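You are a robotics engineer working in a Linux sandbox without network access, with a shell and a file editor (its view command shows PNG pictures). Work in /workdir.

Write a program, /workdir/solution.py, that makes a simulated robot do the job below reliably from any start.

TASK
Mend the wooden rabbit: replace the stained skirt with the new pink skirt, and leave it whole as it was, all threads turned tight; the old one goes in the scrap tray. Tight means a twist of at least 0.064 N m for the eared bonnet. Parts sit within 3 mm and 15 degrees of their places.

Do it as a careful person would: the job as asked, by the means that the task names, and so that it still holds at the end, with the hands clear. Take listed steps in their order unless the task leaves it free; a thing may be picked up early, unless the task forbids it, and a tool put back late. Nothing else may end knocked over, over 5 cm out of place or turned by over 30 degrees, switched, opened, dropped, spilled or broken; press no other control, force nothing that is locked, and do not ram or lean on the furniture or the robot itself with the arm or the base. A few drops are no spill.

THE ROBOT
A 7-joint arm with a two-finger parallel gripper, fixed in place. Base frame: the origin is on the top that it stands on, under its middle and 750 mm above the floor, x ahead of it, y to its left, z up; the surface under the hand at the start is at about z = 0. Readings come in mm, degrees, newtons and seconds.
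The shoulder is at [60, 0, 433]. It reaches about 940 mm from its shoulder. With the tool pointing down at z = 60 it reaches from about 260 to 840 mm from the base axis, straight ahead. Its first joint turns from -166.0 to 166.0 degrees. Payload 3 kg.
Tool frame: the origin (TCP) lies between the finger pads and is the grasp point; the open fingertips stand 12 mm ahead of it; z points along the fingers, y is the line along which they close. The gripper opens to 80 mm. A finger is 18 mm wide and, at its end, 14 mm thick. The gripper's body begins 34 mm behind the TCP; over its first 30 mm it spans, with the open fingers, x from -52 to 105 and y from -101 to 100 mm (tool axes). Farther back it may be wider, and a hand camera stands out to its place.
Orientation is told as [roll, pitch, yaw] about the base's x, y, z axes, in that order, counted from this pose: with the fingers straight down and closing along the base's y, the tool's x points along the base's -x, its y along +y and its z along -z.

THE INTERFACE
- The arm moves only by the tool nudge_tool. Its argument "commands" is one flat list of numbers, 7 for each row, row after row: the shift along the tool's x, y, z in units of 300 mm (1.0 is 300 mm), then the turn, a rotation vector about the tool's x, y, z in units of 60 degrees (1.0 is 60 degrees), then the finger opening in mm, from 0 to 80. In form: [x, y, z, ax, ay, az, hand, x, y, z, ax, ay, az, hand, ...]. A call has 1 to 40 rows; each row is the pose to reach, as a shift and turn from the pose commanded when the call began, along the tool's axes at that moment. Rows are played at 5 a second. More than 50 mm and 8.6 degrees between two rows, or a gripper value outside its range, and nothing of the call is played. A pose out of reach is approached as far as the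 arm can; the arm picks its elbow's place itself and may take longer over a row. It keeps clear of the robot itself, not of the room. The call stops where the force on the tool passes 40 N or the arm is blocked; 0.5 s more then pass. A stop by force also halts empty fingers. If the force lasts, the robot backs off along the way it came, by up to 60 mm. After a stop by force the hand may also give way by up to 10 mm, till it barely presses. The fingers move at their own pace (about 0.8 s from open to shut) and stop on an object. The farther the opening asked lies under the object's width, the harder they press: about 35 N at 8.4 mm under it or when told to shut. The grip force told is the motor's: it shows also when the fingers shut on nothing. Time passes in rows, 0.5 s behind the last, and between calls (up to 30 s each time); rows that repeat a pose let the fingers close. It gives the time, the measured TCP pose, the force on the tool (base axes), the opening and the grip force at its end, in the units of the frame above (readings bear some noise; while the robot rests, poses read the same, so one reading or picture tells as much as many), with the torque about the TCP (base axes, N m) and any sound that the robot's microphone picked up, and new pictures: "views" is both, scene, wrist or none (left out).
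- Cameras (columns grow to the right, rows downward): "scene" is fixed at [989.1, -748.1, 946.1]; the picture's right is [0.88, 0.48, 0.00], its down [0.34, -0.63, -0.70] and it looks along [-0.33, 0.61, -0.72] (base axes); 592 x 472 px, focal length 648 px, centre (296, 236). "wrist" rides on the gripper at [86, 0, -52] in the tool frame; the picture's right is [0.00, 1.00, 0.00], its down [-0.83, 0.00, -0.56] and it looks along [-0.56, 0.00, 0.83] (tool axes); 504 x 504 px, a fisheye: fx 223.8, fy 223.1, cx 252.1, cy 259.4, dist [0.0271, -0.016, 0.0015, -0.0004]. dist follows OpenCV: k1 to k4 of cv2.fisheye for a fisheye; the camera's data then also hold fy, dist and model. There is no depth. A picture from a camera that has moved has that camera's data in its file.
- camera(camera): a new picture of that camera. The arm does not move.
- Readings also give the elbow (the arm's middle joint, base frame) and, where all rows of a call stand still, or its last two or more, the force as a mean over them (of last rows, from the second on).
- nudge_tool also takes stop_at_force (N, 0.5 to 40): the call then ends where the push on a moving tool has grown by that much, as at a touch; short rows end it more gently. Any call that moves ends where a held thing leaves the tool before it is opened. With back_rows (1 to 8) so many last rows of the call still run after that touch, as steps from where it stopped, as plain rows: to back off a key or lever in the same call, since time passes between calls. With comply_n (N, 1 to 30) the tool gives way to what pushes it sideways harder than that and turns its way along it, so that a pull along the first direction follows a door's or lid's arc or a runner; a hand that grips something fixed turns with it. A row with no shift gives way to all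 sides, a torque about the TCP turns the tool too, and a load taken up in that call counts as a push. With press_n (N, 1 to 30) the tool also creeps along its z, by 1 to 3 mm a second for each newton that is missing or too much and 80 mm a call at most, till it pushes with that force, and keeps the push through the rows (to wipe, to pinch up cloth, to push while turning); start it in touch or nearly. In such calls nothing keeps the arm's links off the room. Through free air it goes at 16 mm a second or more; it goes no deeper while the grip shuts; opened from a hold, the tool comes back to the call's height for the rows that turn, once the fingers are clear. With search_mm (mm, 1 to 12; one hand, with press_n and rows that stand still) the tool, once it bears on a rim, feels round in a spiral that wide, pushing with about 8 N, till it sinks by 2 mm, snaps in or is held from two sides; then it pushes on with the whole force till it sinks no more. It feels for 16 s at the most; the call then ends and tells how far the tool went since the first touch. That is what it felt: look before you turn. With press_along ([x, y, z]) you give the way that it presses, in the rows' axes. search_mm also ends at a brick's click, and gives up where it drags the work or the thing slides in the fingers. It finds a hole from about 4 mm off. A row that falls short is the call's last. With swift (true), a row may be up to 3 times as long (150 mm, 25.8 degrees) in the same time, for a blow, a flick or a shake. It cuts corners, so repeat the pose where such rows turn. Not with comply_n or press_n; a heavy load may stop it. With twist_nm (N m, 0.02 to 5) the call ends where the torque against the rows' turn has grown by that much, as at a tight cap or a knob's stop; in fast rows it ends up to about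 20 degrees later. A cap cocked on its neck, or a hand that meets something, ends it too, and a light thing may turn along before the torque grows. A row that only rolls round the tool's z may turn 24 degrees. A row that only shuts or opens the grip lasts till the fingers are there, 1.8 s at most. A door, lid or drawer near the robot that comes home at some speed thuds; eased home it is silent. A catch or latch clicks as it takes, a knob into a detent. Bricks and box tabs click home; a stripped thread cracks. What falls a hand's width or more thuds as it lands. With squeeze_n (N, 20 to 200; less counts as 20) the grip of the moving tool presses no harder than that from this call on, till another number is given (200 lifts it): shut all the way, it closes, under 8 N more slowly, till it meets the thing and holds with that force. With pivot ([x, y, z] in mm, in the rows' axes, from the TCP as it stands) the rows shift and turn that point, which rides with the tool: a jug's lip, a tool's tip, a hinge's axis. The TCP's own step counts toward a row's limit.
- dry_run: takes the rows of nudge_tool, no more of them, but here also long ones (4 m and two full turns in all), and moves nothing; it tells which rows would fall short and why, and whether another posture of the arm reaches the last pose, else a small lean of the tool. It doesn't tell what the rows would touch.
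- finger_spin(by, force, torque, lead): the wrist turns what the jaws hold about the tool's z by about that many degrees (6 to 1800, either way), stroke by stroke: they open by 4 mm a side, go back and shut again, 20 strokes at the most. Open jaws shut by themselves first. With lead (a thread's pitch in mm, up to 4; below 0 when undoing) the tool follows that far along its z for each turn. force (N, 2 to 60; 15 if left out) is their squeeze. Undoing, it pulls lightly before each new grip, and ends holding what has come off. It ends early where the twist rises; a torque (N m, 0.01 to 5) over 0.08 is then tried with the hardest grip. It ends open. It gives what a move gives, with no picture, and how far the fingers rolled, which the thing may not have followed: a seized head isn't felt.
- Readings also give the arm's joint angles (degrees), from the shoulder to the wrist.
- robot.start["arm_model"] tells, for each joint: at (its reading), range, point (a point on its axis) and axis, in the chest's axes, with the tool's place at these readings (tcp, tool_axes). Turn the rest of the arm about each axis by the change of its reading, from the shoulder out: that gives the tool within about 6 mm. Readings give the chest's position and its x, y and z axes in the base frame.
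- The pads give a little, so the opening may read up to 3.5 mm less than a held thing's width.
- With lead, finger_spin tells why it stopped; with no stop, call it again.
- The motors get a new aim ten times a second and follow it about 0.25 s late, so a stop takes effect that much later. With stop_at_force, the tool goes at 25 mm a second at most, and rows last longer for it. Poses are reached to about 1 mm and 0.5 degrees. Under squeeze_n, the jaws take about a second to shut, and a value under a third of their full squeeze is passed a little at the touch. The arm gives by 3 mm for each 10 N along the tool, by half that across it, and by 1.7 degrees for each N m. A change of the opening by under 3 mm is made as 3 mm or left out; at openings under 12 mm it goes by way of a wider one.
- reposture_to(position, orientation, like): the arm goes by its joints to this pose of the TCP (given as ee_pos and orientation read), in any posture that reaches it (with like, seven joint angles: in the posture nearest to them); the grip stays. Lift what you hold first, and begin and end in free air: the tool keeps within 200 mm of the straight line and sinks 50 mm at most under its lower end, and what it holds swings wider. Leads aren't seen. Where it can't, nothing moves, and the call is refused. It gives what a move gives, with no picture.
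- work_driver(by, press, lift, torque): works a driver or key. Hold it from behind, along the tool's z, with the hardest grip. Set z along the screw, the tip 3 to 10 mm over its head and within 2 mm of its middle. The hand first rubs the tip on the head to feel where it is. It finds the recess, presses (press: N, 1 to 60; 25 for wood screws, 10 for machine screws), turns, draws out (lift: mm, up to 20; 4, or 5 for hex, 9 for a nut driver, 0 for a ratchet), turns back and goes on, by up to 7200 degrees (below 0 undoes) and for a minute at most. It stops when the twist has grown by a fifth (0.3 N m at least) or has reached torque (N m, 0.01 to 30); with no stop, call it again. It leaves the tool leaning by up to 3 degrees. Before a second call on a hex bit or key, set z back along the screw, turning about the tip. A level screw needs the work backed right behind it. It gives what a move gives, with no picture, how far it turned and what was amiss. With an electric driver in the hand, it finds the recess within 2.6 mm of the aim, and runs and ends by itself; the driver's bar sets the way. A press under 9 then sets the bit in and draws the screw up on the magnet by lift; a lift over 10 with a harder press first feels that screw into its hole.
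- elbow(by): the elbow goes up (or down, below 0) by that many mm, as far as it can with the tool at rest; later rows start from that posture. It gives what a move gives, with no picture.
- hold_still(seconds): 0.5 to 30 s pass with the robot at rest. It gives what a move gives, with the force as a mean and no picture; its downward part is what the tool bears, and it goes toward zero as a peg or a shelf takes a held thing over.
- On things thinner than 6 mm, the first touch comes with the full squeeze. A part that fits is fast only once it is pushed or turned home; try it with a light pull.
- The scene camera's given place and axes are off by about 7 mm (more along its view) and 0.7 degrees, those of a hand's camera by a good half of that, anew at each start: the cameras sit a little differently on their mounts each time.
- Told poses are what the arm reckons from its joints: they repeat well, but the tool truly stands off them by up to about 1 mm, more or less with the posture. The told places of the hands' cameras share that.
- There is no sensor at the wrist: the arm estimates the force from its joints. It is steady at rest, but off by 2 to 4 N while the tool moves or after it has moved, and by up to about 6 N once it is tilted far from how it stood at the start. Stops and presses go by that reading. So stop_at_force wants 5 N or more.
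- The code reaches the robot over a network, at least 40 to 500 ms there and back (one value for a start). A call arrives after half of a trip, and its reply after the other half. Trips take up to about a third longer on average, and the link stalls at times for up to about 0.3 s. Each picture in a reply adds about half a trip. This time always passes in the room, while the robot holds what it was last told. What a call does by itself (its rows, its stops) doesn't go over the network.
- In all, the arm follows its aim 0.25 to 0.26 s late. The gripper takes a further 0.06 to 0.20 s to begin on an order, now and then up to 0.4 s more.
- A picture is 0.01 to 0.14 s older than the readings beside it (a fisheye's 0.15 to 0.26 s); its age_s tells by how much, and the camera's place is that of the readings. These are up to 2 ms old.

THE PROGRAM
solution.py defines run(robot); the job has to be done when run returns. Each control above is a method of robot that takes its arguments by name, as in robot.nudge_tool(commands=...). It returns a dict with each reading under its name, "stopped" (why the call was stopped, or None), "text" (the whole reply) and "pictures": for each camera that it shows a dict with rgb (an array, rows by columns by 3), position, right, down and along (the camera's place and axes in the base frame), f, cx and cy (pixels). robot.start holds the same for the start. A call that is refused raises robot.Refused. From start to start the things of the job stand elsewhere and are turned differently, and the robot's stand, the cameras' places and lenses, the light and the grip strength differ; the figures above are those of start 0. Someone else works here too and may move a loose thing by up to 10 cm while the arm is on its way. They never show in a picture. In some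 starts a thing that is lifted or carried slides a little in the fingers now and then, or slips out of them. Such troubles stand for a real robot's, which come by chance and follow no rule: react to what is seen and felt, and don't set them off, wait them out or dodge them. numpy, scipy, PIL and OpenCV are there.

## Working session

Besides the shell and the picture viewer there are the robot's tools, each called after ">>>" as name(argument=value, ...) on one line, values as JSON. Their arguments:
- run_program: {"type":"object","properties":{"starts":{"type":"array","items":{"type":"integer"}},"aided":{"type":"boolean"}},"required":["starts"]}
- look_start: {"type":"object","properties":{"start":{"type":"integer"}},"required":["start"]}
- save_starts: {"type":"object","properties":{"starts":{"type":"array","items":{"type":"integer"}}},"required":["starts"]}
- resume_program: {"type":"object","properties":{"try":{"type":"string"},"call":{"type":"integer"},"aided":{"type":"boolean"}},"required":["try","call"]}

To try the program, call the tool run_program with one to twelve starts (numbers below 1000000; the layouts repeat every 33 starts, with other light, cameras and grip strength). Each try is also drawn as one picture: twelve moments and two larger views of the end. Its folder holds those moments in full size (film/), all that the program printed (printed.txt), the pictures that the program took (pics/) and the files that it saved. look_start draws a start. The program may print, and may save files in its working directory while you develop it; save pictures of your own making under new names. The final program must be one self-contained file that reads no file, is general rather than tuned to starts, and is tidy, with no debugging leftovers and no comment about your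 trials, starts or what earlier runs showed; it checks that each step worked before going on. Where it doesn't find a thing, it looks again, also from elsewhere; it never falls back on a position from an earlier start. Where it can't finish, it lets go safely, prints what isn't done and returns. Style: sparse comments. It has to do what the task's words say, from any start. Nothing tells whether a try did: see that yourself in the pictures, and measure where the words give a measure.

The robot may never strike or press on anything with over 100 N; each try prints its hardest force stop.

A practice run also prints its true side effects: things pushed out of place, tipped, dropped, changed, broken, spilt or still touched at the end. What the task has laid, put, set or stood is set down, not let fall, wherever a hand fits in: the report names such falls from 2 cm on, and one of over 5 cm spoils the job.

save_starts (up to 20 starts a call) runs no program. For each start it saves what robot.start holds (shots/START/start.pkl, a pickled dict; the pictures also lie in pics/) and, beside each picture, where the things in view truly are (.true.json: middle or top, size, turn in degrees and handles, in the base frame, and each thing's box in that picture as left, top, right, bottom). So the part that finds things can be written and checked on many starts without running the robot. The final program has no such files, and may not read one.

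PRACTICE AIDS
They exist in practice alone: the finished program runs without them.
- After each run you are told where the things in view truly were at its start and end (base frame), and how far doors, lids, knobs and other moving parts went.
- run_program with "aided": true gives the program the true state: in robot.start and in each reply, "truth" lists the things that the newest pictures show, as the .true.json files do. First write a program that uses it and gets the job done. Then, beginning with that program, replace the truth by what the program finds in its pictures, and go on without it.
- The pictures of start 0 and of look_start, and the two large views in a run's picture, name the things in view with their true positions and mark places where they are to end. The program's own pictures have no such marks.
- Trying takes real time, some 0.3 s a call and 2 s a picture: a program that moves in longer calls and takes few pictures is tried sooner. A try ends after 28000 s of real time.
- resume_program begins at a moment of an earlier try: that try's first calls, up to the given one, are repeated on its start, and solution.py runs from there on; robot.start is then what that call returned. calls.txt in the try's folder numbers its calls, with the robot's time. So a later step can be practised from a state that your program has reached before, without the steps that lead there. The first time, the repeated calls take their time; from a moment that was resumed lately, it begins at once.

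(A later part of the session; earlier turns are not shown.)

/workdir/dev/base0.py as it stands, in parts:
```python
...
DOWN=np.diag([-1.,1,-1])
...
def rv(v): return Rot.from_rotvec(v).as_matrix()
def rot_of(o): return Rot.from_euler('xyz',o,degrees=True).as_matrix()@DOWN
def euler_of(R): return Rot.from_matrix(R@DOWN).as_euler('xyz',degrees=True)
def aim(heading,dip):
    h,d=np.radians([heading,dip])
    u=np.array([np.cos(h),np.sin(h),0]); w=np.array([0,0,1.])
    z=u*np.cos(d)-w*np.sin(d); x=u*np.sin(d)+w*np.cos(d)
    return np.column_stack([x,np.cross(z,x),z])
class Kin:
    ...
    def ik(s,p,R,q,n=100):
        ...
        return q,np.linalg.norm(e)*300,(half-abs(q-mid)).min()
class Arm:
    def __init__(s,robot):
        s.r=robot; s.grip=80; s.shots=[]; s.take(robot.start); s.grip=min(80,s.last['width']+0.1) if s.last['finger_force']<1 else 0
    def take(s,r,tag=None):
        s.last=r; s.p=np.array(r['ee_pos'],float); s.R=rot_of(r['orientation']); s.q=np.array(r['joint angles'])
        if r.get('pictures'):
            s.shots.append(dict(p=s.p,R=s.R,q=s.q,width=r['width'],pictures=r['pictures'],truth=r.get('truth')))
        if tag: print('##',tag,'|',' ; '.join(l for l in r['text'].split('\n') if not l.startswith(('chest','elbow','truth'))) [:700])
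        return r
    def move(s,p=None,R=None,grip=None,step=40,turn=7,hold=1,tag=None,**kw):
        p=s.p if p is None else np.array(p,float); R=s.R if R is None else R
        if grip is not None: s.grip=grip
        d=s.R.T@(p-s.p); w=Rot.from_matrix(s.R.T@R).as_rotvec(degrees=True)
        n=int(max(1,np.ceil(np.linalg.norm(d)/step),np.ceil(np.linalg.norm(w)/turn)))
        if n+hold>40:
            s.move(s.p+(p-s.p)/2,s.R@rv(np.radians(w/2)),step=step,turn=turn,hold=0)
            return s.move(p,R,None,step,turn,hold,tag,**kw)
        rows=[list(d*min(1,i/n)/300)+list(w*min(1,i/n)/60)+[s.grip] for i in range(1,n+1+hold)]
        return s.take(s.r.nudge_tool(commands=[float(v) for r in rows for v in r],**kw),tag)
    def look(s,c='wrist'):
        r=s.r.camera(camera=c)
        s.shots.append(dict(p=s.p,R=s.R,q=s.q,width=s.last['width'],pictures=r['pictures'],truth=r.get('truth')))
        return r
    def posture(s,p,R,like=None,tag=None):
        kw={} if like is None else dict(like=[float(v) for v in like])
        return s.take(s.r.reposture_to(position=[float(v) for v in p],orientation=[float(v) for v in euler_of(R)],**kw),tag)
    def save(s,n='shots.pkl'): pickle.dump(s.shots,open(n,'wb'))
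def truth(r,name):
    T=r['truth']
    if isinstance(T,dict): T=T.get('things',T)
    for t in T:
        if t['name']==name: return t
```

```bash
cd /workdir; cat > dev/e1.py <<'E'
def run(robot):
    a=Arm(robot); K=Kin(robot.start)
    print(type(robot.start['truth']), robot.start['truth'][:2] if isinstance(robot.start['truth'],list) else robot.start['truth'].keys())
    print([m for m in dir(robot) if not m.startswith('_')])
    c=np.array(truth(robot.start,'rabbit stand')['centre']); c[2]=0
    a.move(c+[0,0,290],tag='top',views='both')
    print(a.last.keys())
    a.move(c+[0,0,245],tag='top2',views='wrist')
    a.move(c+[0,-120,300],tag='side')
    for h,dip,back,z in [(90,20,90,260),(90,20,60,150),(90,20,60,100),(90,0,50,150),(115,20,60,150),(115,20,60,110),(60,20,60,150)]:
        R=aim(h,dip); u=np.array([np.cos(np.radians(h)),np.sin(np.radians(h)),0])
        p=c-u*back+[0,0,z]
        if z==260:
            q,e,m=K.ik(p,R,[-21,62,0,89,63,82,27]); print(q,e,m)
            a.posture(p,R,q,tag='post'); a.look('scene')
        else: a.move(p,R,tag=f'v{h} {dip} {z}',views='both')
    a.move(c+[0,-150,300],aim(90,20),tag='up')
    S=robot.start['pictures']['scene']
    a.move([760,-330,420],aim(90,20),tag='show',views='scene')
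    a.move([760,-330,420],aim(120,20),tag='show',views='scene')
    a.save()
E
cat dev/base0.py dev/e1.py > solution.py
```

```text
(no output)
```

>>> run_program(starts=[0], aided=true)

```text
start 0: the program ran to its end; ended at 23 s after 14 calls; force stops 0; side effects: none; picture: runs/003_start0/film.png
truly, at the start (base frame, mm): rabbit stand middle [641.0, -31.0, 86.0], turned 39.0 degrees; pink skirt middle [700.0, -213.0, 25.0], turned 13.0 degrees; blue bodice middle [644.0, -34.0, 91.0], turned 39.0 degrees; ruff collar middle [641.0, -31.0, 115.0], turned 39.0 degrees; wooden rabbit head middle [644.0, -34.0, 140.0], turned 39.0 degrees; eared bonnet middle [641.0, -31.0, 194.0], turned 39.0 degrees; stained skirt middle [641.0, -31.0, 47.0], turned 39.0 degrees; scrap tray top [660.0, 125.0, 4.0], turned 90.0 degrees; doll ear middle [269.0, -163.0, 224.0], turned to 0.1 degrees (shut -60.0, open 60.0); ball of yarn middle [379.0, 67.0, 104.0], turned -70.0 degrees; ball of yarn middle [448.0, 1.0, 49.0], turned -83.0 degrees; ball of yarn middle [337.0, -14.0, 53.0], turned 110.0 degrees; doll ear middle [195.0, -161.0, 224.0], turned to 0.1 degrees (shut -60.0, open 60.0); wicker basket middle [390.0, 70.0, 43.0], turned -82.0 degrees; far doll arm middle [297.0, -209.0, 67.0], turned to 0.0 degrees (shut -40.0, open 170.0); ball of yarn middle [427.0, 153.0, 55.0], turned 99.0 degrees
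truly, at the end (base frame, mm): rabbit stand middle [641.0, -31.0, 86.0], turned 39.0 degrees; pink skirt middle [700.0, -213.0, 25.0], turned 13.0 degrees; blue bodice middle [644.0, -34.0, 91.0], turned 39.0 degrees; ruff collar middle [641.0, -31.0, 115.0], turned 39.0 degrees; wooden rabbit head middle [644.0, -34.0, 140.0], turned 39.0 degrees; eared bonnet middle [641.0, -31.0, 194.0], turned 39.0 degrees; stained skirt middle [641.0, -31.0, 47.0], turned 39.0 degrees; scrap tray top [660.0, 125.0, 4.0], turned 90.0 degrees
truly, parts that move: doll ear turns from -60 (shut) to 60 (open) degrees: 0.1 at the start, 0.1 to 0.1 on the way, 0.1 at the end; doll ear turns from -60 (shut) to 60 (open) degrees: 0.1 at the start, 0.1 to 0.1 on the way, 0.1 at the end; far doll arm turns from -40 (shut) to 170 (open) degrees: 0 at the start, 0 to 0 on the way, 0 at the end; doll ear turns from -60 (shut) to 60 (open) degrees: 0.1 at the start, 0.1 to 0.1 on the way, 0.1 at the end
 angles: [-24.8, 60.7, -1.2, 85.7, 58.9, 87.3, 29.6] ; joints allow a turn about the tool's z of: [90.0, -280.0]
## v90 0 150 | time: 12.0 ; ee_pos: [641.1, -80.8, 150.4] ; orientation: [-27.0, 89.7, -117.0] ; force: [-0.1, -2.8, -0.4] ; ft_torque: [-0.06, -0.12, -0.12] ; width: 79.9 ; finger_force: 0.1 ; joint angles: [-31.7, 64.6, 4.6, 81.0, 62.7, 103.1, 32.5] ; joints allow a turn about the tool's z of: [90.0, -270.0]
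## v115 20 150 | time: 14.0 ; ee_pos: [666.6, -85.5, 149.9] ; orientation: [0.8, 70.1, -64.1] ; force: [-1.1, -3.2, -0.2] ; ft_torque: [-0.11, -0.11, -0.37] ; width: 79.9 ; finger_force: 0.0 ; joint angles: [-22.6, 72.6, 0.3, 53.8, 42.6, 110.8, 35.4] ; joints allow a turn about the tool's z of: [80.0, -270.0]
## v115 20 110 | time: 15.2 ; ee_pos: [665.6, -85.3, 110.4] ; orientation: [-0.5, 70.1, -65.3] ; force: [-0.9, -2.9, -0.9] ; ft_torque: [0.13, -0.2, -0.34] ; width: 79.9 ; finger_force: 0.0 ; joint angles: [-22.8, 79.4, 0.7, 47.1, 42.1, 110.7, 35.8] ; joints allow a turn about the tool's z of: [80.0, -260.0]
## v60 20 150 | time: 17.8 ; ee_pos: [611.4, -82.8, 149.4] ; orientation: [0.9, 70.1, -119.6] ; force: [-0.6, -2.5, 1.6] ; ft_torque: [0.08, 0.0, 0.15] ; width: 79.9 ; finger_force: 0.0 ; joint angles: [-27.7, 39.9, 2.2, 118.4, 86.0, 68.6, 22.8] ; joints allow a turn about the tool's z of: [90.0, -230.0]
## up | time: 19.8 ; ee_pos: [641.6, -181.0, 300.1] ; orientation: [-0.6, 70.0, -90.6] ; force: [-1.1, -2.2, -0.1] ; ft_torque: [0.04, 0.03, -0.19] ; width: 79.9 ; finger_force: 0.1 ; joint angles: [-32.6, 43.8, -1.9, 84.2, 53.6, 102.5, 41.6] ; joints allow a turn about the tool's z of: [80.0, -260.0]
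## show | time: 21.6 ; ee_pos: [704.9, -260.3, 364.4] ; orientation: [-0.6, 70.0, -90.3] ; force: [-0.1, -3.2, 0.3] ; ft_torque: [0.0, -0.17, 0.08] ; width: 79.9 ; finger_force: 0.1 ; joint angles: [-38.3, 73.2, 0.9, 25.4, 59.2, 121.5, 65.9] ; out of reach, approached as far as the arm can: row 4 (row 4: the arm is stretched; short by 30.0 mm and 0.0 degrees) ; joints allow a turn about the tool's z of: [50.0, -280.0]
## show | time: 22.5 ; ee_pos: [704.9, -260.2, 364.3] ; orientation: [-0.6, 70.1, -90.3] ; force: [-0.2, -3.2, 0.3] ; ft_torque: [0.01, -0.17, 0.08] ; width: 79.9 ; finger_force: 0.1 ; joint angles: [-38.3, 73.2, 0.9, 25.5, 59.3, 121.5, 65.9] ; out of reach, approached as far as the arm can: row 1 (row 1: the arm is stretched; short by 21.0 mm and 6.0 degrees) ; joints allow a turn about the tool's z of: [50.0, -280.0]
```

```bash
cd /workdir; ls runs/003_start0 runs/003_start0/pics; head -c 2500 runs/003_start0/printed.txt; cat runs/003_start0/calls.txt | cut -c1-200; python3 - <<'E'
import pickle,cv2,numpy as np
S=pickle.load(open('/workdir/runs/003_start0/shots.pkl','rb'))
ims=[s['pictures']['wrist']['rgb'][:,:,::-1] for s in S if 'wrist' in s['pictures']][1:]
print(len(ims))
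while len(ims)<8: ims.append(ims[0]*0)
cv2.imwrite('/workdir/view/a.png',np.vstack([np.hstack(ims[:4]),np.hstack(ims[4:8])]))
E
```

```text
runs/003_start0:
calls.txt
film
film.png
pics
printed.txt
shots.pkl
solution.py

runs/003_start0/pics:
000_scene.json
000_scene.png
000_wrist.json
000_wrist.png
001_scene.json
001_scene.png
001_wrist.json
001_wrist.png
002_wrist.json
002_wrist.png
006_scene.json
006_scene.png
007_scene.json
007_scene.png
007_wrist.json
007_wrist.png
008_scene.json
008_scene.png
008_wrist.json
008_wrist.png
009_scene.json
009_scene.png
009_wrist.json
009_wrist.png
010_scene.json
010_scene.png
010_wrist.json
010_wrist.png
011_scene.json
011_scene.png
011_wrist.json
011_wrist.png
012_scene.json
012_scene.png
012_wrist.json
012_wrist.png
014_scene.json
014_scene.png
015_scene.json
015_scene.png
<class 'list'> [{'name': 'rabbit stand', 'centre': [641.0, -31.0, 86.0], 'size': [104.0, 104.0, 171.0], 'yaw': 39.0, 'tilt': 0, 'foot_top_z': [0.0, 171.0]}, {'name': 'pink skirt', 'centre': [700.0, -213.0, 25.0], 'size': [56.0, 56.0, 50.0], 'yaw': 13.0, 'tilt': 0, 'foot_top_z': [0.0, 50.0]}]
['Refused', 'start']
## top | time: 1.8 ; ee_pos: [640.6, -31.1, 289.5] ; orientation: [0.0, 0.1, 0.0] ; force: [-0.2, -1.5, 1.5] ; ft_torque: [-0.05, -0.21, -0.09] ; width: 79.9 ; finger_force: 0.0 ; joint angles: [17.4, 17.1, -21.1, 119.6, 8.6, 44.7, -8.9] ; joints allow a turn about the tool's z of: [160.0, -210.0]
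dict_keys(['stopped', 'text', 'time', 'ee_pos', 'orientation', 'force', 'ft_torque', 'width', 'finger_force', 'joint angles', 'elbow', "joints allow a turn about the tool's z of", 'chest position', 'chest axes', 'truth', 'pictures'])
## top2 | time: 3.2 ; ee_pos: [640.9, -31.4, 246.0] ; orientation: [0.0, 0.0, 0.0] ; force: [-1.1, -1.7, 1.1] ; ft_torque: [0.09, -0.26, 0.0] ; width: 79.9 ; finger_force: 0.0 ; joint angles: [16.1, 21.9, -19.5, 120.3, 11.2, 39.6, -10.7] ; joints allow a turn about the tool's z of: [160.0, -240.0]
## side | time: 5.0 ; ee_pos: [641.2, -150.8, 299.4] ; orientation: [0.0, 0.0, 0.0] ; force: [0.3, -1.2, 0.4] ; ft_torque: [-0.23, -0.17, 0.02] ; width: 79.9 ; finger_force: 0.1 ; joint angles: [7.3, 19.4, -23.0, 115.0, 10.1, 47.6, -21.3] ; joints allow a turn about the tool's z of: [170.0, -200.0]
[-25.98760004  42.40875112  -3.74549199  92.87007102  57.39695786
  95.85032374  37.27112285] 2.469970143771114e-13 56.59124888190124
## post | time: 7.3 ; ee_pos: [640.7, -121.2, 260.4] ; orientation: [0.2, 69.8, -89.9] ; force: [-0.7, -3.0, 0.4] ; ft_torque: [0.06, -0.22, -0.09] ; width: 79.9 ; finger_force: 0.0 ; joint angles: [-26.1, 42.2, -3.7, 93.1, 57.3, 95.6, 37.2]
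## v90 20 150 | time: 9.0 ; ee_pos: [640.8, -90.6, 149.7] ; orientation: [-0.1, 70.2, -90.1] ; force: [-0.8, -2.5, 0.2] ; ft_torque: [-0.04, 0.0, -0.04] ; width: 79.9 ; finger_force: 0.1 ; joint angles: [-24.6, 53.7, -1.7, 90.6, 59.0, 88.8, 31.3] ; joints allow a turn about the tool's z of: [90.0, -280.0]
## v90 20 100 | time: 10.3 ; ee_pos: [641.0, -90.7, 99.4] ; orientation: [-0.2, 70.1, -90.2] ; force: [-0.6, -2.9, 1.3] ; ft_torque: [-0.38, -0.15, -0.13] ; width: 79.9 ; finger_force: 0.0 ; joint angles: [-24.8, 60.7, -1.2, 85.7, 58.9, 87.3, 29.6] ; joints allow a turn about the tool's z of: [90.0, -280.0]
## v90 0 150 | time: 12.0 ; ee_pos: [641.1, -80.8, 150.4] ; or1 1.8 s nudge_tool
2 3.2 s nudge_tool
3 5.0 s nudge_tool
4 7.3 s reposture_to
5 7.4 s camera
6 9.0 s nudge_tool
7 10.3 s nudge_tool
8 12.0 s nudge_tool
9 14.0 s nudge_tool
10 15.2 s nudge_tool
11 17.8 s nudge_tool
12 19.8 s nudge_tool
13 21.6 s nudge_tool
14 22.5 s nudge_tool
8
```

View /workdir/view/a.png

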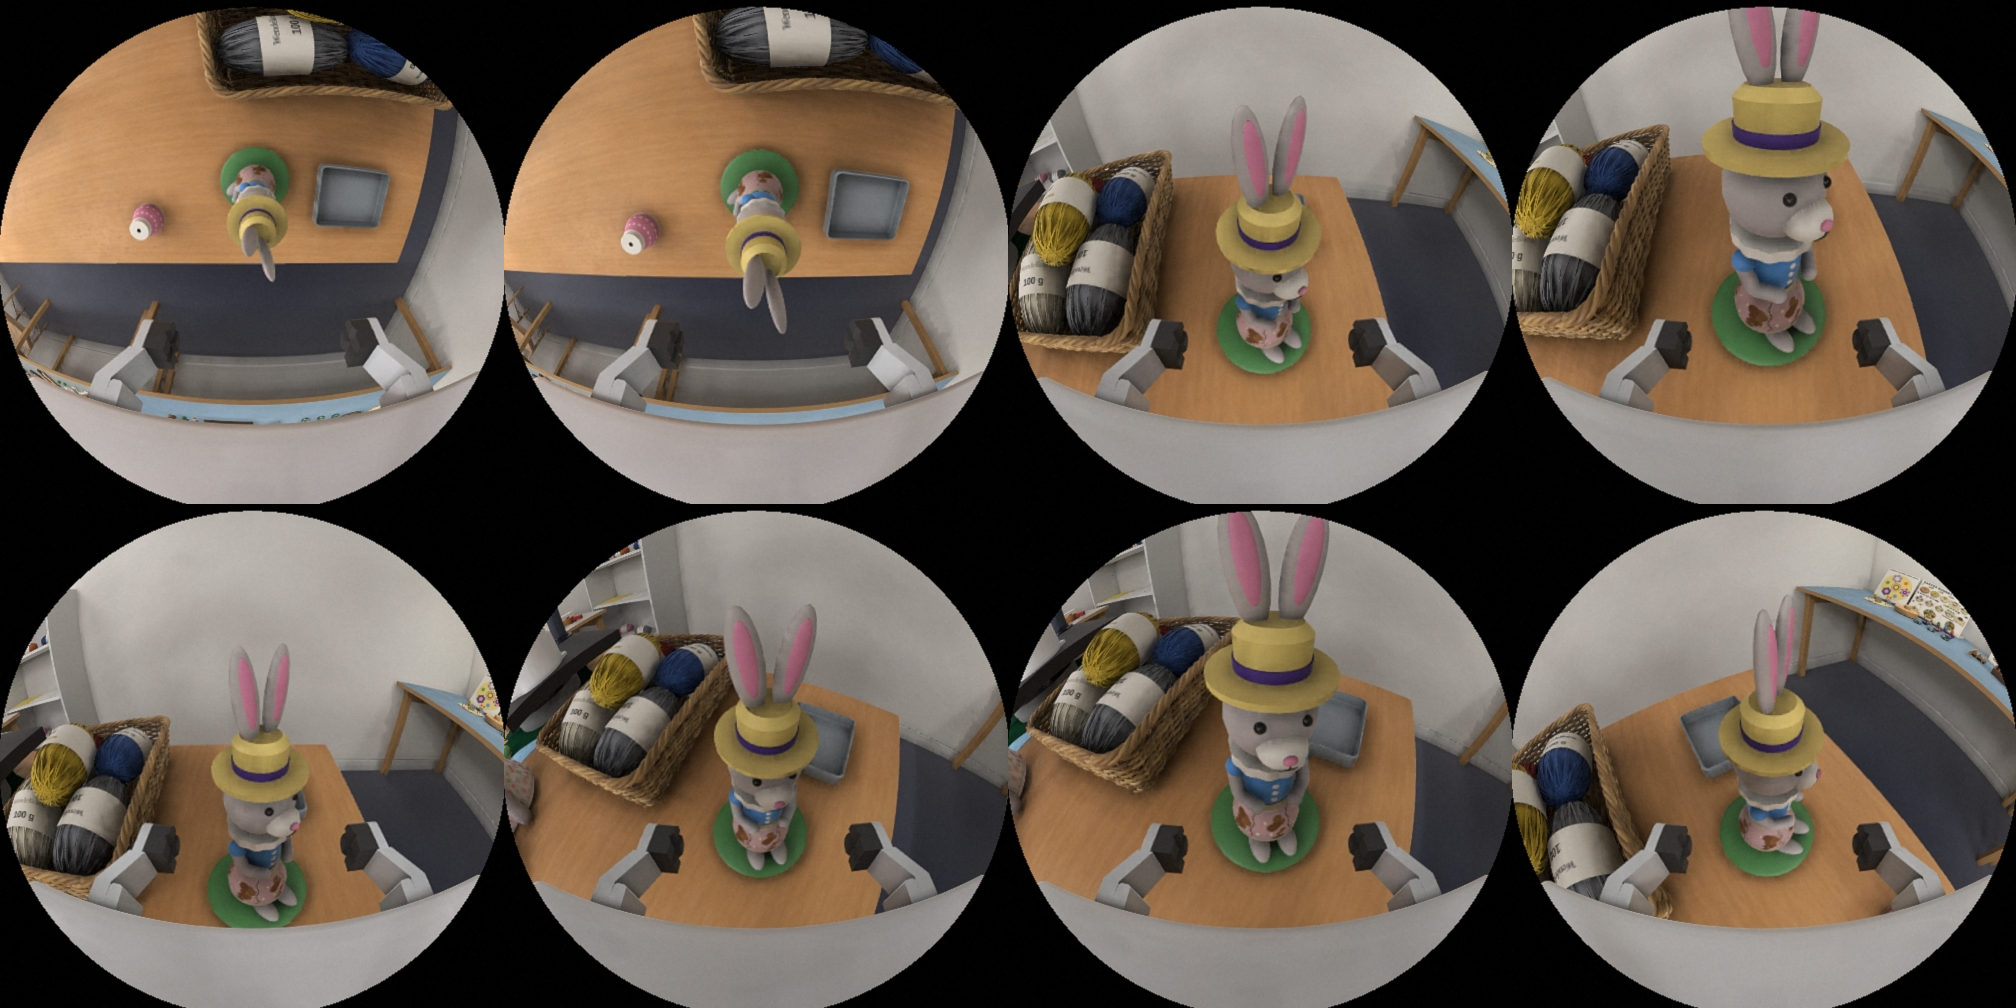

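```bash
cd /workdir; cat > dev/vz.py <<'E'
import numpy as np, cv2, pickle, json, sys
sys.path.insert(0,'/workdir/dev')
def proj(pic,X):
    d=np.asarray(X,float)-pic['position']
    x=d@pic['right']; y=d@pic['down']; z=d@pic['along']
    if pic.get('model')=='fisheye':
        r=np.hypot(x,y)+1e-9; t=np.arctan2(r,z); k=pic['dist']
        td=t*(1+k[0]*t**2+k[1]*t**4+k[2]*t**6+k[3]*t**8)
        return np.stack([pic['cx']+pic['f']*td*x/r,pic['cy']+pic['fy']*td*y/r],-1)
    return np.stack([pic['cx']+pic['f']*x/z,pic['cy']+pic['f']*y/z],-1)
def plane(pic,o,u,v,ur,vr,s=4,grid=10):
    U,V=np.meshgrid(np.arange(ur[0],ur[1],1/s),np.arange(vr[1],vr[0],-1/s))
    X=np.asarray(o)+U[...,None]*np.asarray(u)+V[...,None]*np.asarray(v)
    m=proj(pic,X).astype(np.float32)
    im=cv2.remap(np.ascontiguousarray(pic['rgb'][:,:,::-1]),m[...,0],m[...,1],cv2.INTER_CUBIC)
    if grid:
        ov=im.copy()
        for a in range(int(np.ceil(ur[0]/grid))*grid,int(ur[1]),grid):
            x=int((a-ur[0])*s); cv2.line(ov,(x,0),(x,im.shape[0]),(0,255,255) if a==0 else (255,255,255),1)
        for a in range(int(np.ceil(vr[0]/grid))*grid,int(vr[1]),grid):
            y=int((vr[1]-a)*s); cv2.line(ov,(0,y),(im.shape[1],y),(255,255,255),1)
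        im=cv2.addWeighted(im,0.75,ov,0.25,0)
        for a in range(int(np.ceil(vr[0]/grid))*grid,int(vr[1]),grid):
            cv2.putText(im,str(a),(0,int((vr[1]-a)*s)),0,0.35,(0,255,0),1)
        for a in range(int(np.ceil(ur[0]/grid))*grid,int(ur[1]),grid*2):
            cv2.putText(im,str(a),(int((a-ur[0])*s),10),0,0.35,(0,255,0),1)
    return im
def side(pic,c,ur=(-45,45),vr=(0,235),s=4):
    d=np.array([c[0],c[1],0])-pic['position']; d[2]=0; d/=np.linalg.norm(d)
    return plane(pic,[c[0],c[1],0],[d[1],-d[0],0],[0,0,1],ur,vr,s)
def tile(ims,n):
    h=max(i.shape[0] for i in ims); w=max(i.shape[1] for i in ims)
    ims=[cv2.copyMakeBorder(i,0,h-i.shape[0],0,w-i.shape[1],0) for i in ims]
    while len(ims)%n: ims.append(ims[0]*0)
    return np.vstack([np.hstack(ims[i:i+n]) for i in range(0,len(ims),n)])
def load(run): return pickle.load(open(f'/workdir/runs/{run}/shots.pkl','rb'))
def out(im,n='a'): cv2.imwrite(f'/workdir/view/{n}.png',im)
E
cd dev; python3 - <<'E'
from vz import *
from base0 import *
S=load('003_start0')
W=[s['pictures']['wrist'] for s in S if 'wrist' in s['pictures']][1:]
ims=[side(W[i],(641,-31),(-40,40),(60,235),5) for i in (3,6,4)]
out(tile(ims,3))
# gripper from the side, scene cameras
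ims=[]
for st in (27,32,18,19,28):
    d=pickle.load(open(f'/workdir/shots/{st}/start.pkl','rb')); R=rot_of(d['orientation'])
    ims.append(plane(d['pictures']['scene'],d['ee_pos'],R[:,0],-R[:,2],(-90,130),(-30,200),2.2,20))
    print(R.T@(d['pictures']['scene']['position']-d['ee_pos']))
for s in S[-2:-1]:
    R=s['R']; ims.append(plane(s['pictures']['scene'],s['p'],R[:,0],-R[:,2],(-90,130),(-30,200),2.2,20))
out(tile(ims,3),'b')
E
```

```text
[   4.1  617.9 -311.6]
[-136.4  661.8 -193.4]
[ 231.09744598 -399.21975985 -234.00810628]
[ 122.5 -558.4 -368. ]
[ 315.  -507.5 -311.3]
```

View /workdir/view/a.png

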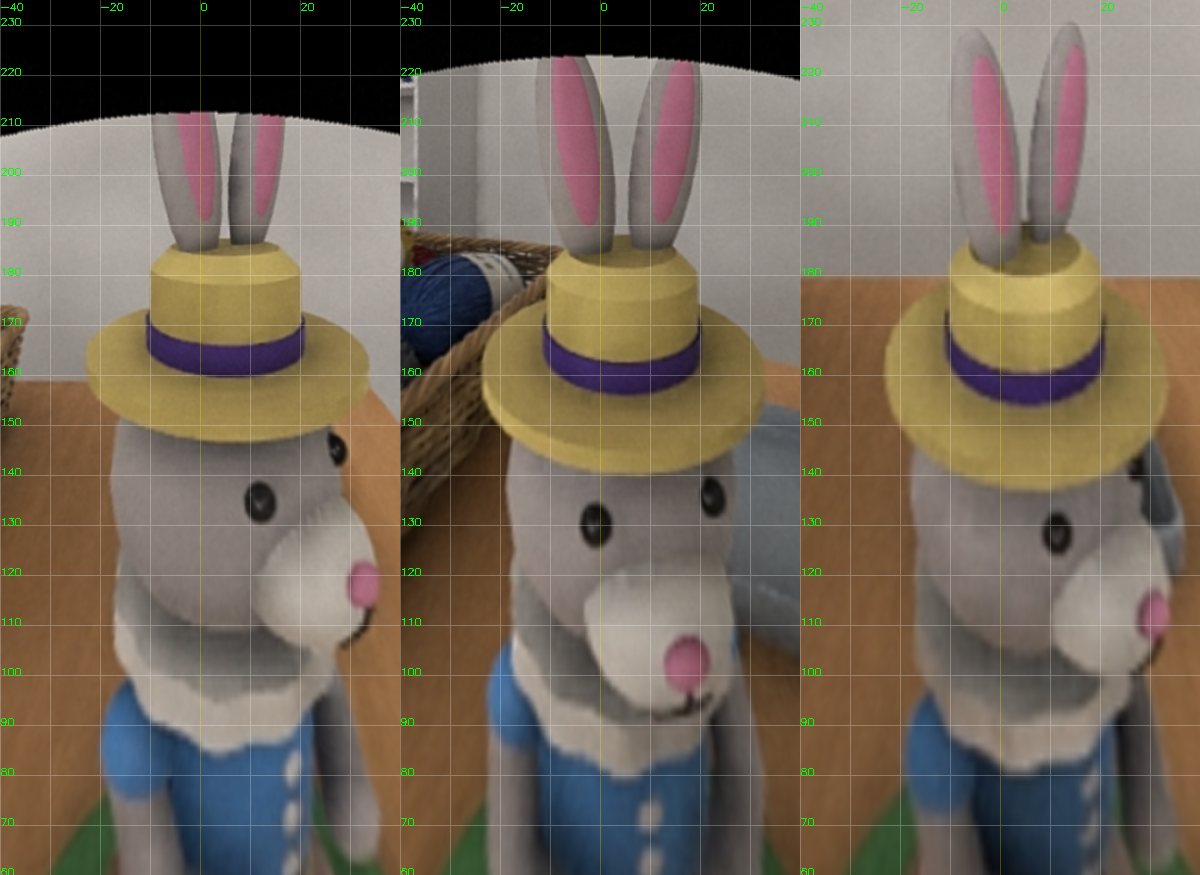

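View /workdir/view/b.png

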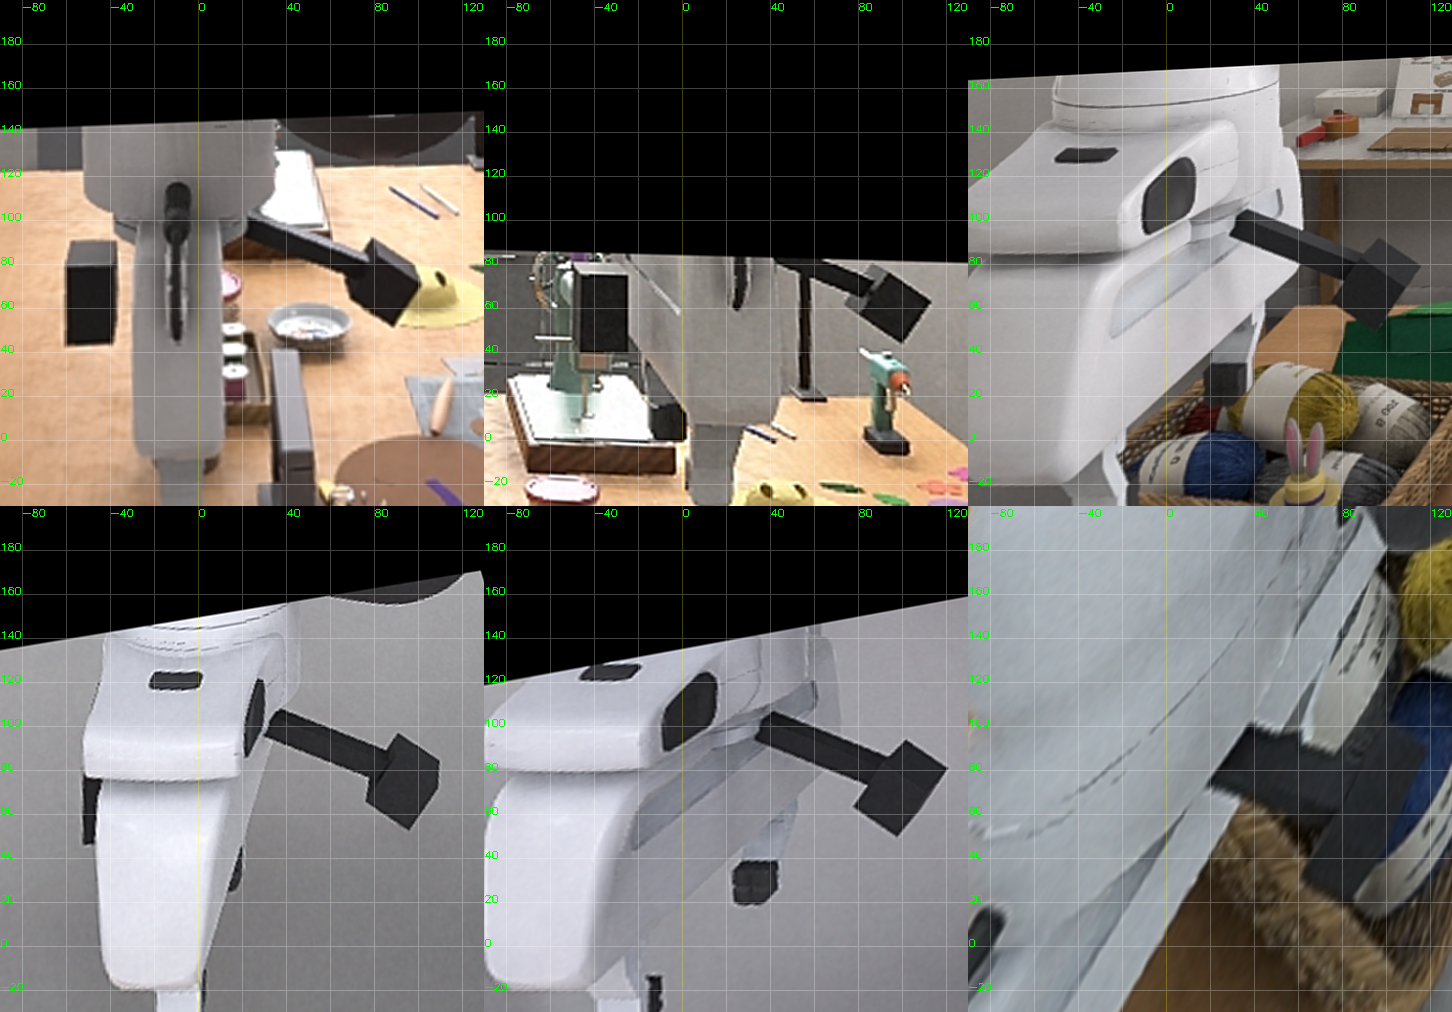

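```bash
cd /workdir; cat >> dev/base0.py <<'E'
def top(yaw): return rv([0,0,np.radians(yaw)])@DOWN
def brief(a,tag,*names):
    r=a.last; s='%s t%.1f p%s yaw%.1f F%s T%s w%.1f ff%.0f j7 %.0f stop=%s'%(tag,r['time'],r['ee_pos'],r['orientation'][2],r['force'],r['ft_torque'],r['width'],r['finger_force'],a.q[6],r['stopped'])
    known={'stopped','text','time','ee_pos','orientation','force','ft_torque','width','finger_force','joint angles','elbow',"joints allow a turn about the tool's z of",'chest position','chest axes','truth','pictures'}
    ex={k:v for k,v in r.items() if k not in known}
    if ex: s+=' '+str(ex)
    for n in names:
        t=[t for t in r.get('truth',[]) if n in t['name']]
        if t: t=t[0]; s+=' | %s %s y%d t%d'%(n,[int(v) for v in t['centre']],t['yaw'],t['tilt'])
    print(s)
E
cat > dev/e2.py <<'E'
def run(robot):
    a=Arm(robot); K=Kin(robot.start)
    t=truth(robot.start,'rabbit stand'); c=np.array(t['centre']); c[2]=0; y=t['yaw']
    a.move(c+[0,0,280],top(y),grip=60)
    a.move(c+[0,0,205],top(y)); brief(a,'above')
    a.move(c+[0,0,182],top(y),step=2,stop_at_force=6); brief(a,'touch')
    a.move(c+[0,0,200],top(y)); brief(a,'back')
    a.move(c+[0,0,200],top(y),grip=0,hold=6,squeeze_n=30,views='wrist'); brief(a,'shut','bonnet','stand')
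    for k in range(1,9):
        a.move(c+[0,0,200],top(y+5*k),hold=2); brief(a,'turn%d'%(5*k),'bonnet','stand')
    a.move(c+[0,0,200],top(y+60),hold=2,views='wrist'); brief(a,'turn60','bonnet','stand')
    a.move(c+[0,0,200],top(y+20),hold=2,views='wrist'); brief(a,'turn20','bonnet','stand')
    for k in range(1,9):
        a.move(c+[0,0,200],top(y+20-5*k),hold=2); brief(a,'turn%d'%(20-5*k),'bonnet','stand')
    a.move(grip=60,hold=4,views='wrist'); brief(a,'open','bonnet','stand')
    a.save()
E
cat dev/base0.py dev/e2.py > solution.py
```

```text
(no output)
```

>>> run_program(starts=[0], aided=true)

```text
start 0: the program ran to its end; ended at 37 s after 24 calls; force stops 0; side effects: none; picture: runs/004_start0/film.png
truly, at the start (base frame, mm): rabbit stand middle [641.0, -31.0, 86.0], turned 39.0 degrees; pink skirt middle [700.0, -213.0, 25.0], turned 13.0 degrees; blue bodice middle [644.0, -34.0, 91.0], turned 39.0 degrees; ruff collar middle [641.0, -31.0, 115.0], turned 39.0 degrees; wooden rabbit head middle [644.0, -34.0, 140.0], turned 39.0 degrees; eared bonnet middle [641.0, -31.0, 194.0], turned 39.0 degrees; stained skirt middle [641.0, -31.0, 47.0], turned 39.0 degrees; scrap tray top [660.0, 125.0, 4.0], turned 90.0 degrees; doll ear middle [269.0, -163.0, 224.0], turned to 0.1 degrees (shut -60.0, open 60.0); ball of yarn middle [379.0, 67.0, 104.0], turned -70.0 degrees; ball of yarn middle [448.0, 1.0, 49.0], turned -83.0 degrees; ball of yarn middle [337.0, -14.0, 53.0], turned 110.0 degrees; doll ear middle [195.0, -161.0, 224.0], turned to 0.1 degrees (shut -60.0, open 60.0); wicker basket middle [390.0, 70.0, 43.0], turned -82.0 degrees; far doll arm middle [297.0, -209.0, 67.0], turned to 0.0 degrees (shut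 -40.0, open 170.0); ball of yarn middle [427.0, 153.0, 55.0], turned 99.0 degrees
truly, at the end (base frame, mm): rabbit stand middle [638.0, -27.0, 86.0], turned 19.0 degrees; pink skirt middle [700.0, -213.0, 25.0], turned 13.0 degrees; blue bodice middle [639.0, -31.0, 91.0], turned 19.0 degrees; ruff collar middle [637.0, -27.0, 115.0], turned 19.0 degrees; wooden rabbit head middle [639.0, -31.0, 140.0], turned 19.0 degrees; eared bonnet middle [638.0, -27.0, 194.0], turned 19.0 degrees; stained skirt middle [637.0, -27.0, 47.0], turned 19.0 degrees; scrap tray top [660.0, 125.0, 4.0], turned 90.0 degrees; ball of yarn middle [448.0, 1.0, 49.0], turned -83.0 degrees; scrap tray middle [660.0, 125.0, 11.0], turned 90.0 degrees; ball of yarn middle [379.0, 67.0, 104.0], turned -70.0 degrees; ball of yarn middle [427.0, 153.0, 55.0], turned 99.0 degrees; wicker basket middle [390.0, 70.0, 43.0], turned -82.0 degrees; ball of yarn middle [337.0, -14.0, 53.0], turned 110.0 degrees; ball of yarn middle [320.0, 137.0, 48.0], turned -94.0 degrees; doll ear middle [269.0, -163.0, 224.0], turned to 0.1 degrees (shut -60.0, open 60.0)
truly, parts that move: doll ear turns from -60 (shut) to 60 (open) degrees: 0.1 at the start, 0.1 to 0.1 on the way, 0.1 at the end; doll ear turns from -60 (shut) to 60 (open) degrees: 0.1 at the start, 0.1 to 0.1 on the way, 0.1 at the end; far doll arm turns from -40 (shut) to 170 (open) degrees: 0 at the start, 0 to 0 on the way, 0 at the end; doll ear turns from -60 (shut) to 60 (open) degrees: 0.1 at the start, 0.1 to 0.1 on the way, 0.1 at the end
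641.5, -31.2, 200.5] yaw79.1 F[0.0, 2.6, 8.0] T[-0.12, -0.23, 0.27] w5.8 ff33 j7 -86 stop=None {'mean force': [0.04, 2.47, 8.11]} | bonnet [642, -30, 195] y79 t1 | stand [642, -30, 86] y44 t0
turn60 t20.6 p[640.8, -31.6, 200.7] yaw98.9 F[2.0, 2.2, 7.9] T[-0.34, -0.26, 0.05] w5.8 ff33 j7 -104 stop=None {'mean force': [1.75, 2.52, 7.75]} | bonnet [641, -31, 195] y99 t1 | stand [641, -30, 86] y44 t1
turn20 t22.9 p[640.7, -30.0, 200.3] yaw59.1 F[0.6, 2.9, 10.9] T[0.05, -0.02, 0.2] w5.8 ff33 j7 -68 stop=None {'mean force': [0.38, 2.86, 10.65]} | bonnet [641, -29, 194] y59 t0 | stand [641, -29, 86] y44 t0
turn15 t24.3 p[641.0, -30.4, 200.3] yaw54.4 F[-0.2, 3.4, 11.4] T[0.06, -0.08, 0.09] w5.8 ff33 j7 -64 stop=None {'mean force': [-0.21, 3.48, 11.44]} | bonnet [642, -30, 194] y55 t0 | stand [642, -29, 86] y44 t0
turn10 t25.5 p[641.6, -30.8, 200.3] yaw48.8 F[-0.2, 3.7, 12.9] T[0.08, -0.08, 0.22] w5.8 ff33 j7 -60 stop=None {'mean force': [-0.14, 3.68, 12.69]} | bonnet [642, -30, 194] y49 t0 | stand [642, -30, 86] y43 t0
turn5 t26.9 p[642.0, -32.1, 200.5] yaw44.0 F[3.2, 1.5, 11.7] T[-0.04, -0.24, 0.18] w5.8 ff33 j7 -55 stop=None {'mean force': [2.88, 1.96, 11.71]} | bonnet [643, -32, 194] y44 t1 | stand [644, -31, 86] y40 t1
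turn0 t28.1 p[641.1, -33.1, 200.6] yaw38.8 F[3.8, -2.3, 11.3] T[-0.09, -0.29, 0.22] w5.8 ff33 j7 -50 stop=None {'mean force': [3.83, -2.21, 11.2]} | bonnet [642, -33, 195] y39 t1 | stand [643, -33, 86] y36 t1
turn-5 t29.4 p[641.0, -32.9, 200.5] yaw34.1 F[2.2, -5.9, 14.1] T[-0.17, -0.31, 0.19] w5.8 ff33 j7 -46 stop=None {'mean force': [2.19, -5.7, 13.9]} | bonnet [642, -33, 195] y35 t1 | stand [643, -34, 86] y35 t1
turn-10 t30.7 p[639.1, -31.7, 200.6] yaw28.8 F[-2.3, -7.5, 15.6] T[-0.11, -0.13, 0.06] w5.8 ff33 j7 -41 stop=None {'mean force': [-1.91, -7.56, 15.72]} | bonnet [640, -31, 195] y29 t1 | stand [640, -33, 86] y29 t1
turn-15 t32.0 p[640.2, -29.3, 200.9] yaw24.0 F[-7.2, -4.3, 19.8] T[-0.12, -0.05, 0.11] w5.8 ff33 j7 -37 stop=None {'mean force': [-7.19, -4.23, 19.88]} | bonnet [641, -29, 195] y24 t1 | stand [639, -30, 87] y24 t1
turn-20 t33.2 p[642.2, -28.6, 200.9] yaw19.2 F[-7.6, 0.8, 20.2] T[0.18, -0.11, 0.27] w5.8 ff33 j7 -33 stop=None {'mean force': [-7.56, 0.66, 20.28]} | bonnet [643, -29, 195] y19 t2 | stand [640, -28, 87] y19 t2
open t36.8 p[640.4, -27.6, 200.6] yaw19.2 F[-0.9, -1.9, 0.8] T[0.12, -0.05, 0.06] w59.8 ff0 j7 -33 stop=None {'mean force': [-1.19, -1.72, 0.68]} | bonnet [638, -27, 194] y19 t0 | stand [638, -27, 86] y19 t0
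```

```bash
cd /workdir; cat $(ls -d runs/* | tail -1)/printed.txt
```

```text
above t3.3 p[641.2, -31.8, 205.3] yaw39.0 F[-1.1, -1.7, 1.1] T[0.07, -0.42, 0.03] w59.8 ff0 j7 -51 stop=None
touch t5.6 p[641.1, -31.8, 192.8] yaw39.0 F[-1.1, -0.8, 2.6] T[-0.02, -0.35, 0.3] w59.8 ff0 j7 -51 stop=stopped in row 8: the force on the tool changed by as much as was asked; the commanded pose now lies on the row's line, as far along as the tool got {'stopped in row 8': "the force on the tool changed by as much as was asked; the commanded pose now lies on the row's line, as far along as the tool got"}
back t6.7 p[640.8, -30.8, 199.4] yaw39.0 F[-0.1, -1.2, 1.0] T[0.04, -0.35, 0.15] w59.8 ff0 j7 -51 stop=None
shut t8.7 p[640.7, -30.9, 200.5] yaw38.9 F[-0.7, -1.7, 1.4] T[0.07, -0.49, 0.06] w6.1 ff21 j7 -51 stop=None {'mean force': [-0.93, -1.56, 1.12]} | bonnet [641, -31, 194] y39 t0 | stand [641, -31, 86] y39 t0
turn5 t10.1 p[640.7, -31.0, 200.5] yaw44.0 F[-0.6, -0.8, 1.3] T[-0.1, -0.24, -0.07] w5.8 ff33 j7 -55 stop=None {'mean force': [-0.59, -0.98, 1.32]} | bonnet [641, -31, 194] y44 t0 | stand [641, -31, 86] y39 t0
turn10 t11.3 p[641.7, -31.5, 200.4] yaw49.0 F[-2.1, -1.9, 2.8] T[0.13, -0.1, -0.13] w5.8 ff33 j7 -60 stop=None {'mean force': [-2.27, -2.57, 3.04]} | bonnet [642, -31, 194] y49 t0 | stand [642, -31, 86] y40 t0
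turn15 t12.6 p[641.7, -31.4, 200.4] yaw54.1 F[0.6, -3.9, 2.7] T[-0.1, 0.03, 0.0] w5.8 ff33 j7 -64 stop=None {'mean force': [0.72, -3.82, 2.87]} | bonnet [642, -31, 194] y54 t0 | stand [642, -31, 86] y40 t0
turn20 t13.8 p[641.4, -29.5, 200.5] yaw58.8 F[2.1, 0.4, 4.5] T[-0.23, -0.11, 0.05] w5.8 ff33 j7 -69 stop=None {'mean force': [2.2, 0.22, 4.6]} | bonnet [642, -29, 194] y59 t0 | stand [642, -29, 86] y43 t0
turn25 t15.2 p[641.2, -30.0, 200.6] yaw64.3 F[2.3, 2.1, 3.8] T[-0.08, -0.1, -0.01] w5.8 ff33 j7 -74 stop=None {'mean force': [2.26, 1.68, 4.01]} | bonnet [642, -30, 194] y64 t0 | stand [642, -29, 86] y43 t0
turn30 t16.4 p[641.1, -30.8, 200.5] yaw69.3 F[0.5, 2.3, 6.4] T[0.13, -0.17, -0.02] w5.8 ff33 j7 -78 stop=None {'mean force': [0.48, 2.29, 6.44]} | bonnet [641, -30, 194] y69 t0 | stand [642, -29, 86] y43 t0
turn35 t17.7 p[640.9, -30.7, 200.5] yaw73.7 F[1.6, 2.6, 6.1] T[-0.1, -0.41, -0.01] w5.8 ff33 j7 -82 stop=None {'mean force': [1.44, 2.56, 6.15]} | bonnet [641, -30, 194] y74 t0 | stand [642, -29, 86] y44 t0
turn40 t18.9 p[641.5, -31.2, 200.5] yaw79.1 F[0.0, 2.6, 8.0] T[-0.12, -0.23, 0.27] w5.8 ff33 j7 -86 stop=None {'mean force': [0.04, 2.47, 8.11]} | bonnet [642, -30, 195] y79 t1 | stand [642, -30, 86] y44 t0
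turn60 t20.6 p[640.8, -31.6, 200.7] yaw98.9 F[2.0, 2.2, 7.9] T[-0.34, -0.26, 0.05] w5.8 ff33 j7 -104 stop=None {'mean force': [1.75, 2.52, 7.75]} | bonnet [641, -31, 195] y99 t1 | stand [641, -30, 86] y44 t1
turn20 t22.9 p[640.7, -30.0, 200.3] yaw59.1 F[0.6, 2.9, 10.9] T[0.05, -0.02, 0.2] w5.8 ff33 j7 -68 stop=None {'mean force': [0.38, 2.86, 10.65]} | bonnet [641, -29, 194] y59 t0 | stand [641, -29, 86] y44 t0
turn15 t24.3 p[641.0, -30.4, 200.3] yaw54.4 F[-0.2, 3.4, 11.4] T[0.06, -0.08, 0.09] w5.8 ff33 j7 -64 stop=None {'mean force': [-0.21, 3.48, 11.44]} | bonnet [642, -30, 194] y55 t0 | stand [642, -29, 86] y44 t0
turn10 t25.5 p[641.6, -30.8, 200.3] yaw48.8 F[-0.2, 3.7, 12.9] T[0.08, -0.08, 0.22] w5.8 ff33 j7 -60 stop=None {'mean force': [-0.14, 3.68, 12.69]} | bonnet [642, -30, 194] y49 t0 | stand [642, -30, 86] y43 t0
turn5 t26.9 p[642.0, -32.1, 200.5] yaw44.0 F[3.2, 1.5, 11.7] T[-0.04, -0.24, 0.18] w5.8 ff33 j7 -55 stop=None {'mean force': [2.88, 1.96, 11.71]} | bonnet [643, -32, 194] y44 t1 | stand [644, -31, 86] y40 t1
turn0 t28.1 p[641.1, -33.1, 200.6] yaw38.8 F[3.8, -2.3, 11.3] T[-0.09, -0.29, 0.22] w5.8 ff33 j7 -50 stop=None {'mean force': [3.83, -2.21, 11.2]} | bonnet [642, -33, 195] y39 t1 | stand [643, -33, 86] y36 t1
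turn-5 t29.4 p[641.0, -32.9, 200.5] yaw34.1 F[2.2, -5.9, 14.1] T[-0.17, -0.31, 0.19] w5.8 ff33 j7 -46 stop=None {'mean force': [2.19, -5.7, 13.9]} | bonnet [642, -33, 195] y35 t1 | stand [643, -34, 86] y35 t1
turn-10 t30.7 p[639.1, -31.7, 200.6] yaw28.8 F[-2.3, -7.5, 15.6] T[-0.11, -0.13, 0.06] w5.8 ff33 j7 -41 stop=None {'mean force': [-1.91, -7.56, 15.72]} | bonnet [640, -31, 195] y29 t1 | stand [640, -33, 86] y29 t1
turn-15 t32.0 p[640.2, -29.3, 200.9] yaw24.0 F[-7.2, -4.3, 19.8] T[-0.12, -0.05, 0.11] w5.8 ff33 j7 -37 stop=None {'mean force': [-7.19, -4.23, 19.88]} | bonnet [641, -29, 195] y24 t1 | stand [639, -30, 87] y24 t1
turn-20 t33.2 p[642.2, -28.6, 200.9] yaw19.2 F[-7.6, 0.8, 20.2] T[0.18, -0.11, 0.27] w5.8 ff33 j7 -33 stop=None {'mean force': [-7.56, 0.66, 20.28]} | bonnet [643, -29, 195] y19 t2 | stand [640, -28, 87] y19 t2
open t36.8 p[640.4, -27.6, 200.6] yaw19.2 F[-0.9, -1.9, 0.8] T[0.12, -0.05, 0.06] w59.8 ff0 j7 -33 stop=None {'mean force': [-1.19, -1.72, 0.68]} | bonnet [638, -27, 194] y19 t0 | stand [638, -27, 86] y19 t0
```

```bash
cd /workdir; python3 - <<'E'
s=open('dev/base0.py').read()
i=s.index('class Arm:'); j=s.index('def truth(')
new='''class Arm:
    def __init__(s,robot):
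        s.r=robot; s.shots=[]; s.take(robot.start); s.grip=min(80,s.last['width']+0.1) if s.last['finger_force']<1 else 0
        s.cp,s.cR=s.p.copy(),s.R.copy()
    def take(s,r,tag=None):
        s.last=r; s.p=np.array(r['ee_pos'],float); s.R=rot_of(r['orientation']); s.q=np.array(r['joint angles'])
        if r.get('pictures'):
            s.shots.append(dict(p=s.p,R=s.R,q=s.q,width=r['width'],pictures=r['pictures'],truth=r.get('truth')))
        return r
    def rows(s,poses,**kw):
        rows=[list(s.cR.T@(p-s.cp)/300)+list(Rot.from_matrix(s.cR.T@R).as_rotvec(degrees=True)/60)+[s.grip] for p,R in poses]
        r=s.take(s.r.nudge_tool(commands=[float(v) for r in rows for v in r],**kw))
        if r['stopped'] or 'out of reach' in r['text'] or 'press_n' in kw or 'comply_n' in kw: s.cp,s.cR=s.p.copy(),s.R.copy()
        else: s.cp,s.cR=poses[-1]
        return r
    def move(s,p=None,R=None,grip=None,step=40,turn=7,hold=1,**kw):
        p=s.cp if p is None else np.array(p,float); R=s.cR if R is None else R
        if grip is not None: s.grip=grip
        d=p-s.cp; w=Rot.from_matrix(s.cR.T@R).as_rotvec()
        n=int(max(1,np.ceil(np.linalg.norm(d)/step),np.ceil(np.degrees(np.linalg.norm(w))/turn)))
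        if n+hold>40:
            k2={k:v for k,v in kw.items() if k!='views'}
            r=s.move(s.cp+d/2,s.cR@rv(w/2),step=step,turn=turn,hold=0,**k2)
            if r['stopped']: return r
            return s.move(p,R,None,step,turn,hold,**kw)
        return s.rows([(s.cp+d*min(1,i/n),s.cR@rv(w*min(1,i/n))) for i in range(1,n+1+hold)],**kw)
    def spin(s,deg,dz=0,rate=8,**kw):
        n=int(np.ceil(abs(deg)/rate))
        return s.rows([(s.cp+[0,0,dz*i/n],rv([0,0,np.radians(deg)*i/n])@s.cR) for i in range(1,n+1)],**kw)
    def look(s,c='wrist'):
        r=s.r.camera(camera=c)
        s.shots.append(dict(p=s.p,R=s.R,q=s.q,width=s.last['width'],pictures=r['pictures'],truth=r.get('truth')))
        return r
    def posture(s,p,R,like=None):
        kw={} if like is None else dict(like=[float(v) for v in like])
        r=s.take(s.r.reposture_to(position=[float(v) for v in p],orientation=[float(v) for v in euler_of(R)],**kw))
        s.cp,s.cR=np.array(p,float),R
        return r
    def save(s,n='shots.pkl'): pickle.dump(s.shots,open(n,'wb'))
'''
s=s[:i]+new+s[j:]
s=s.replace("r['stopped'])\n    known","(r['stopped'] or '')[:45])\n    known").replace("if k not in known}","if k not in known and not k.startswith(('stopped','mean f'))}")
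open('dev/base0.py','w').write(s)
E
cat > dev/e3.py <<'E'
def run(robot):
    a=Arm(robot); K=Kin(robot.start)
    t=truth(robot.start,'rabbit stand'); c=np.array(t['centre']); c[2]=0; y=t['yaw']-180
    a.move(c+[0,0,280],top(y+90),grip=50)
    a.move(c+[0,0,280],top(y),grip=50)
    a.move(c+[0,0,199],top(y)); brief(a,'above')
    for k in range(9):
        a.move(grip=0,hold=5,squeeze_n=30); brief(a,'shut','bonnet','stand')
        a.spin(180,1.0); brief(a,'spun','bonnet','stand')
        a.move(a.cp+[0,0,4],hold=2); brief(a,'pull','bonnet','stand','head')
        up=truth(a.last,'rabbit stand')['foot_top_z'][0]; print(truth(a.last,'eared bonnet')['foot_top_z'],up)
        if up<1: break
        a.move(a.cp-[0,0,4],hold=2)
        a.move(grip=50,hold=3); brief(a,'open','bonnet','stand')
        a.spin(-180,0,rate=20)
    a.move(a.cp+[0,0,40],views='wrist'); brief(a,'lift','bonnet','stand','head')
    a.save()
E
cat dev/base0.py dev/e3.py > solution.py
```

```text
(no output)
```

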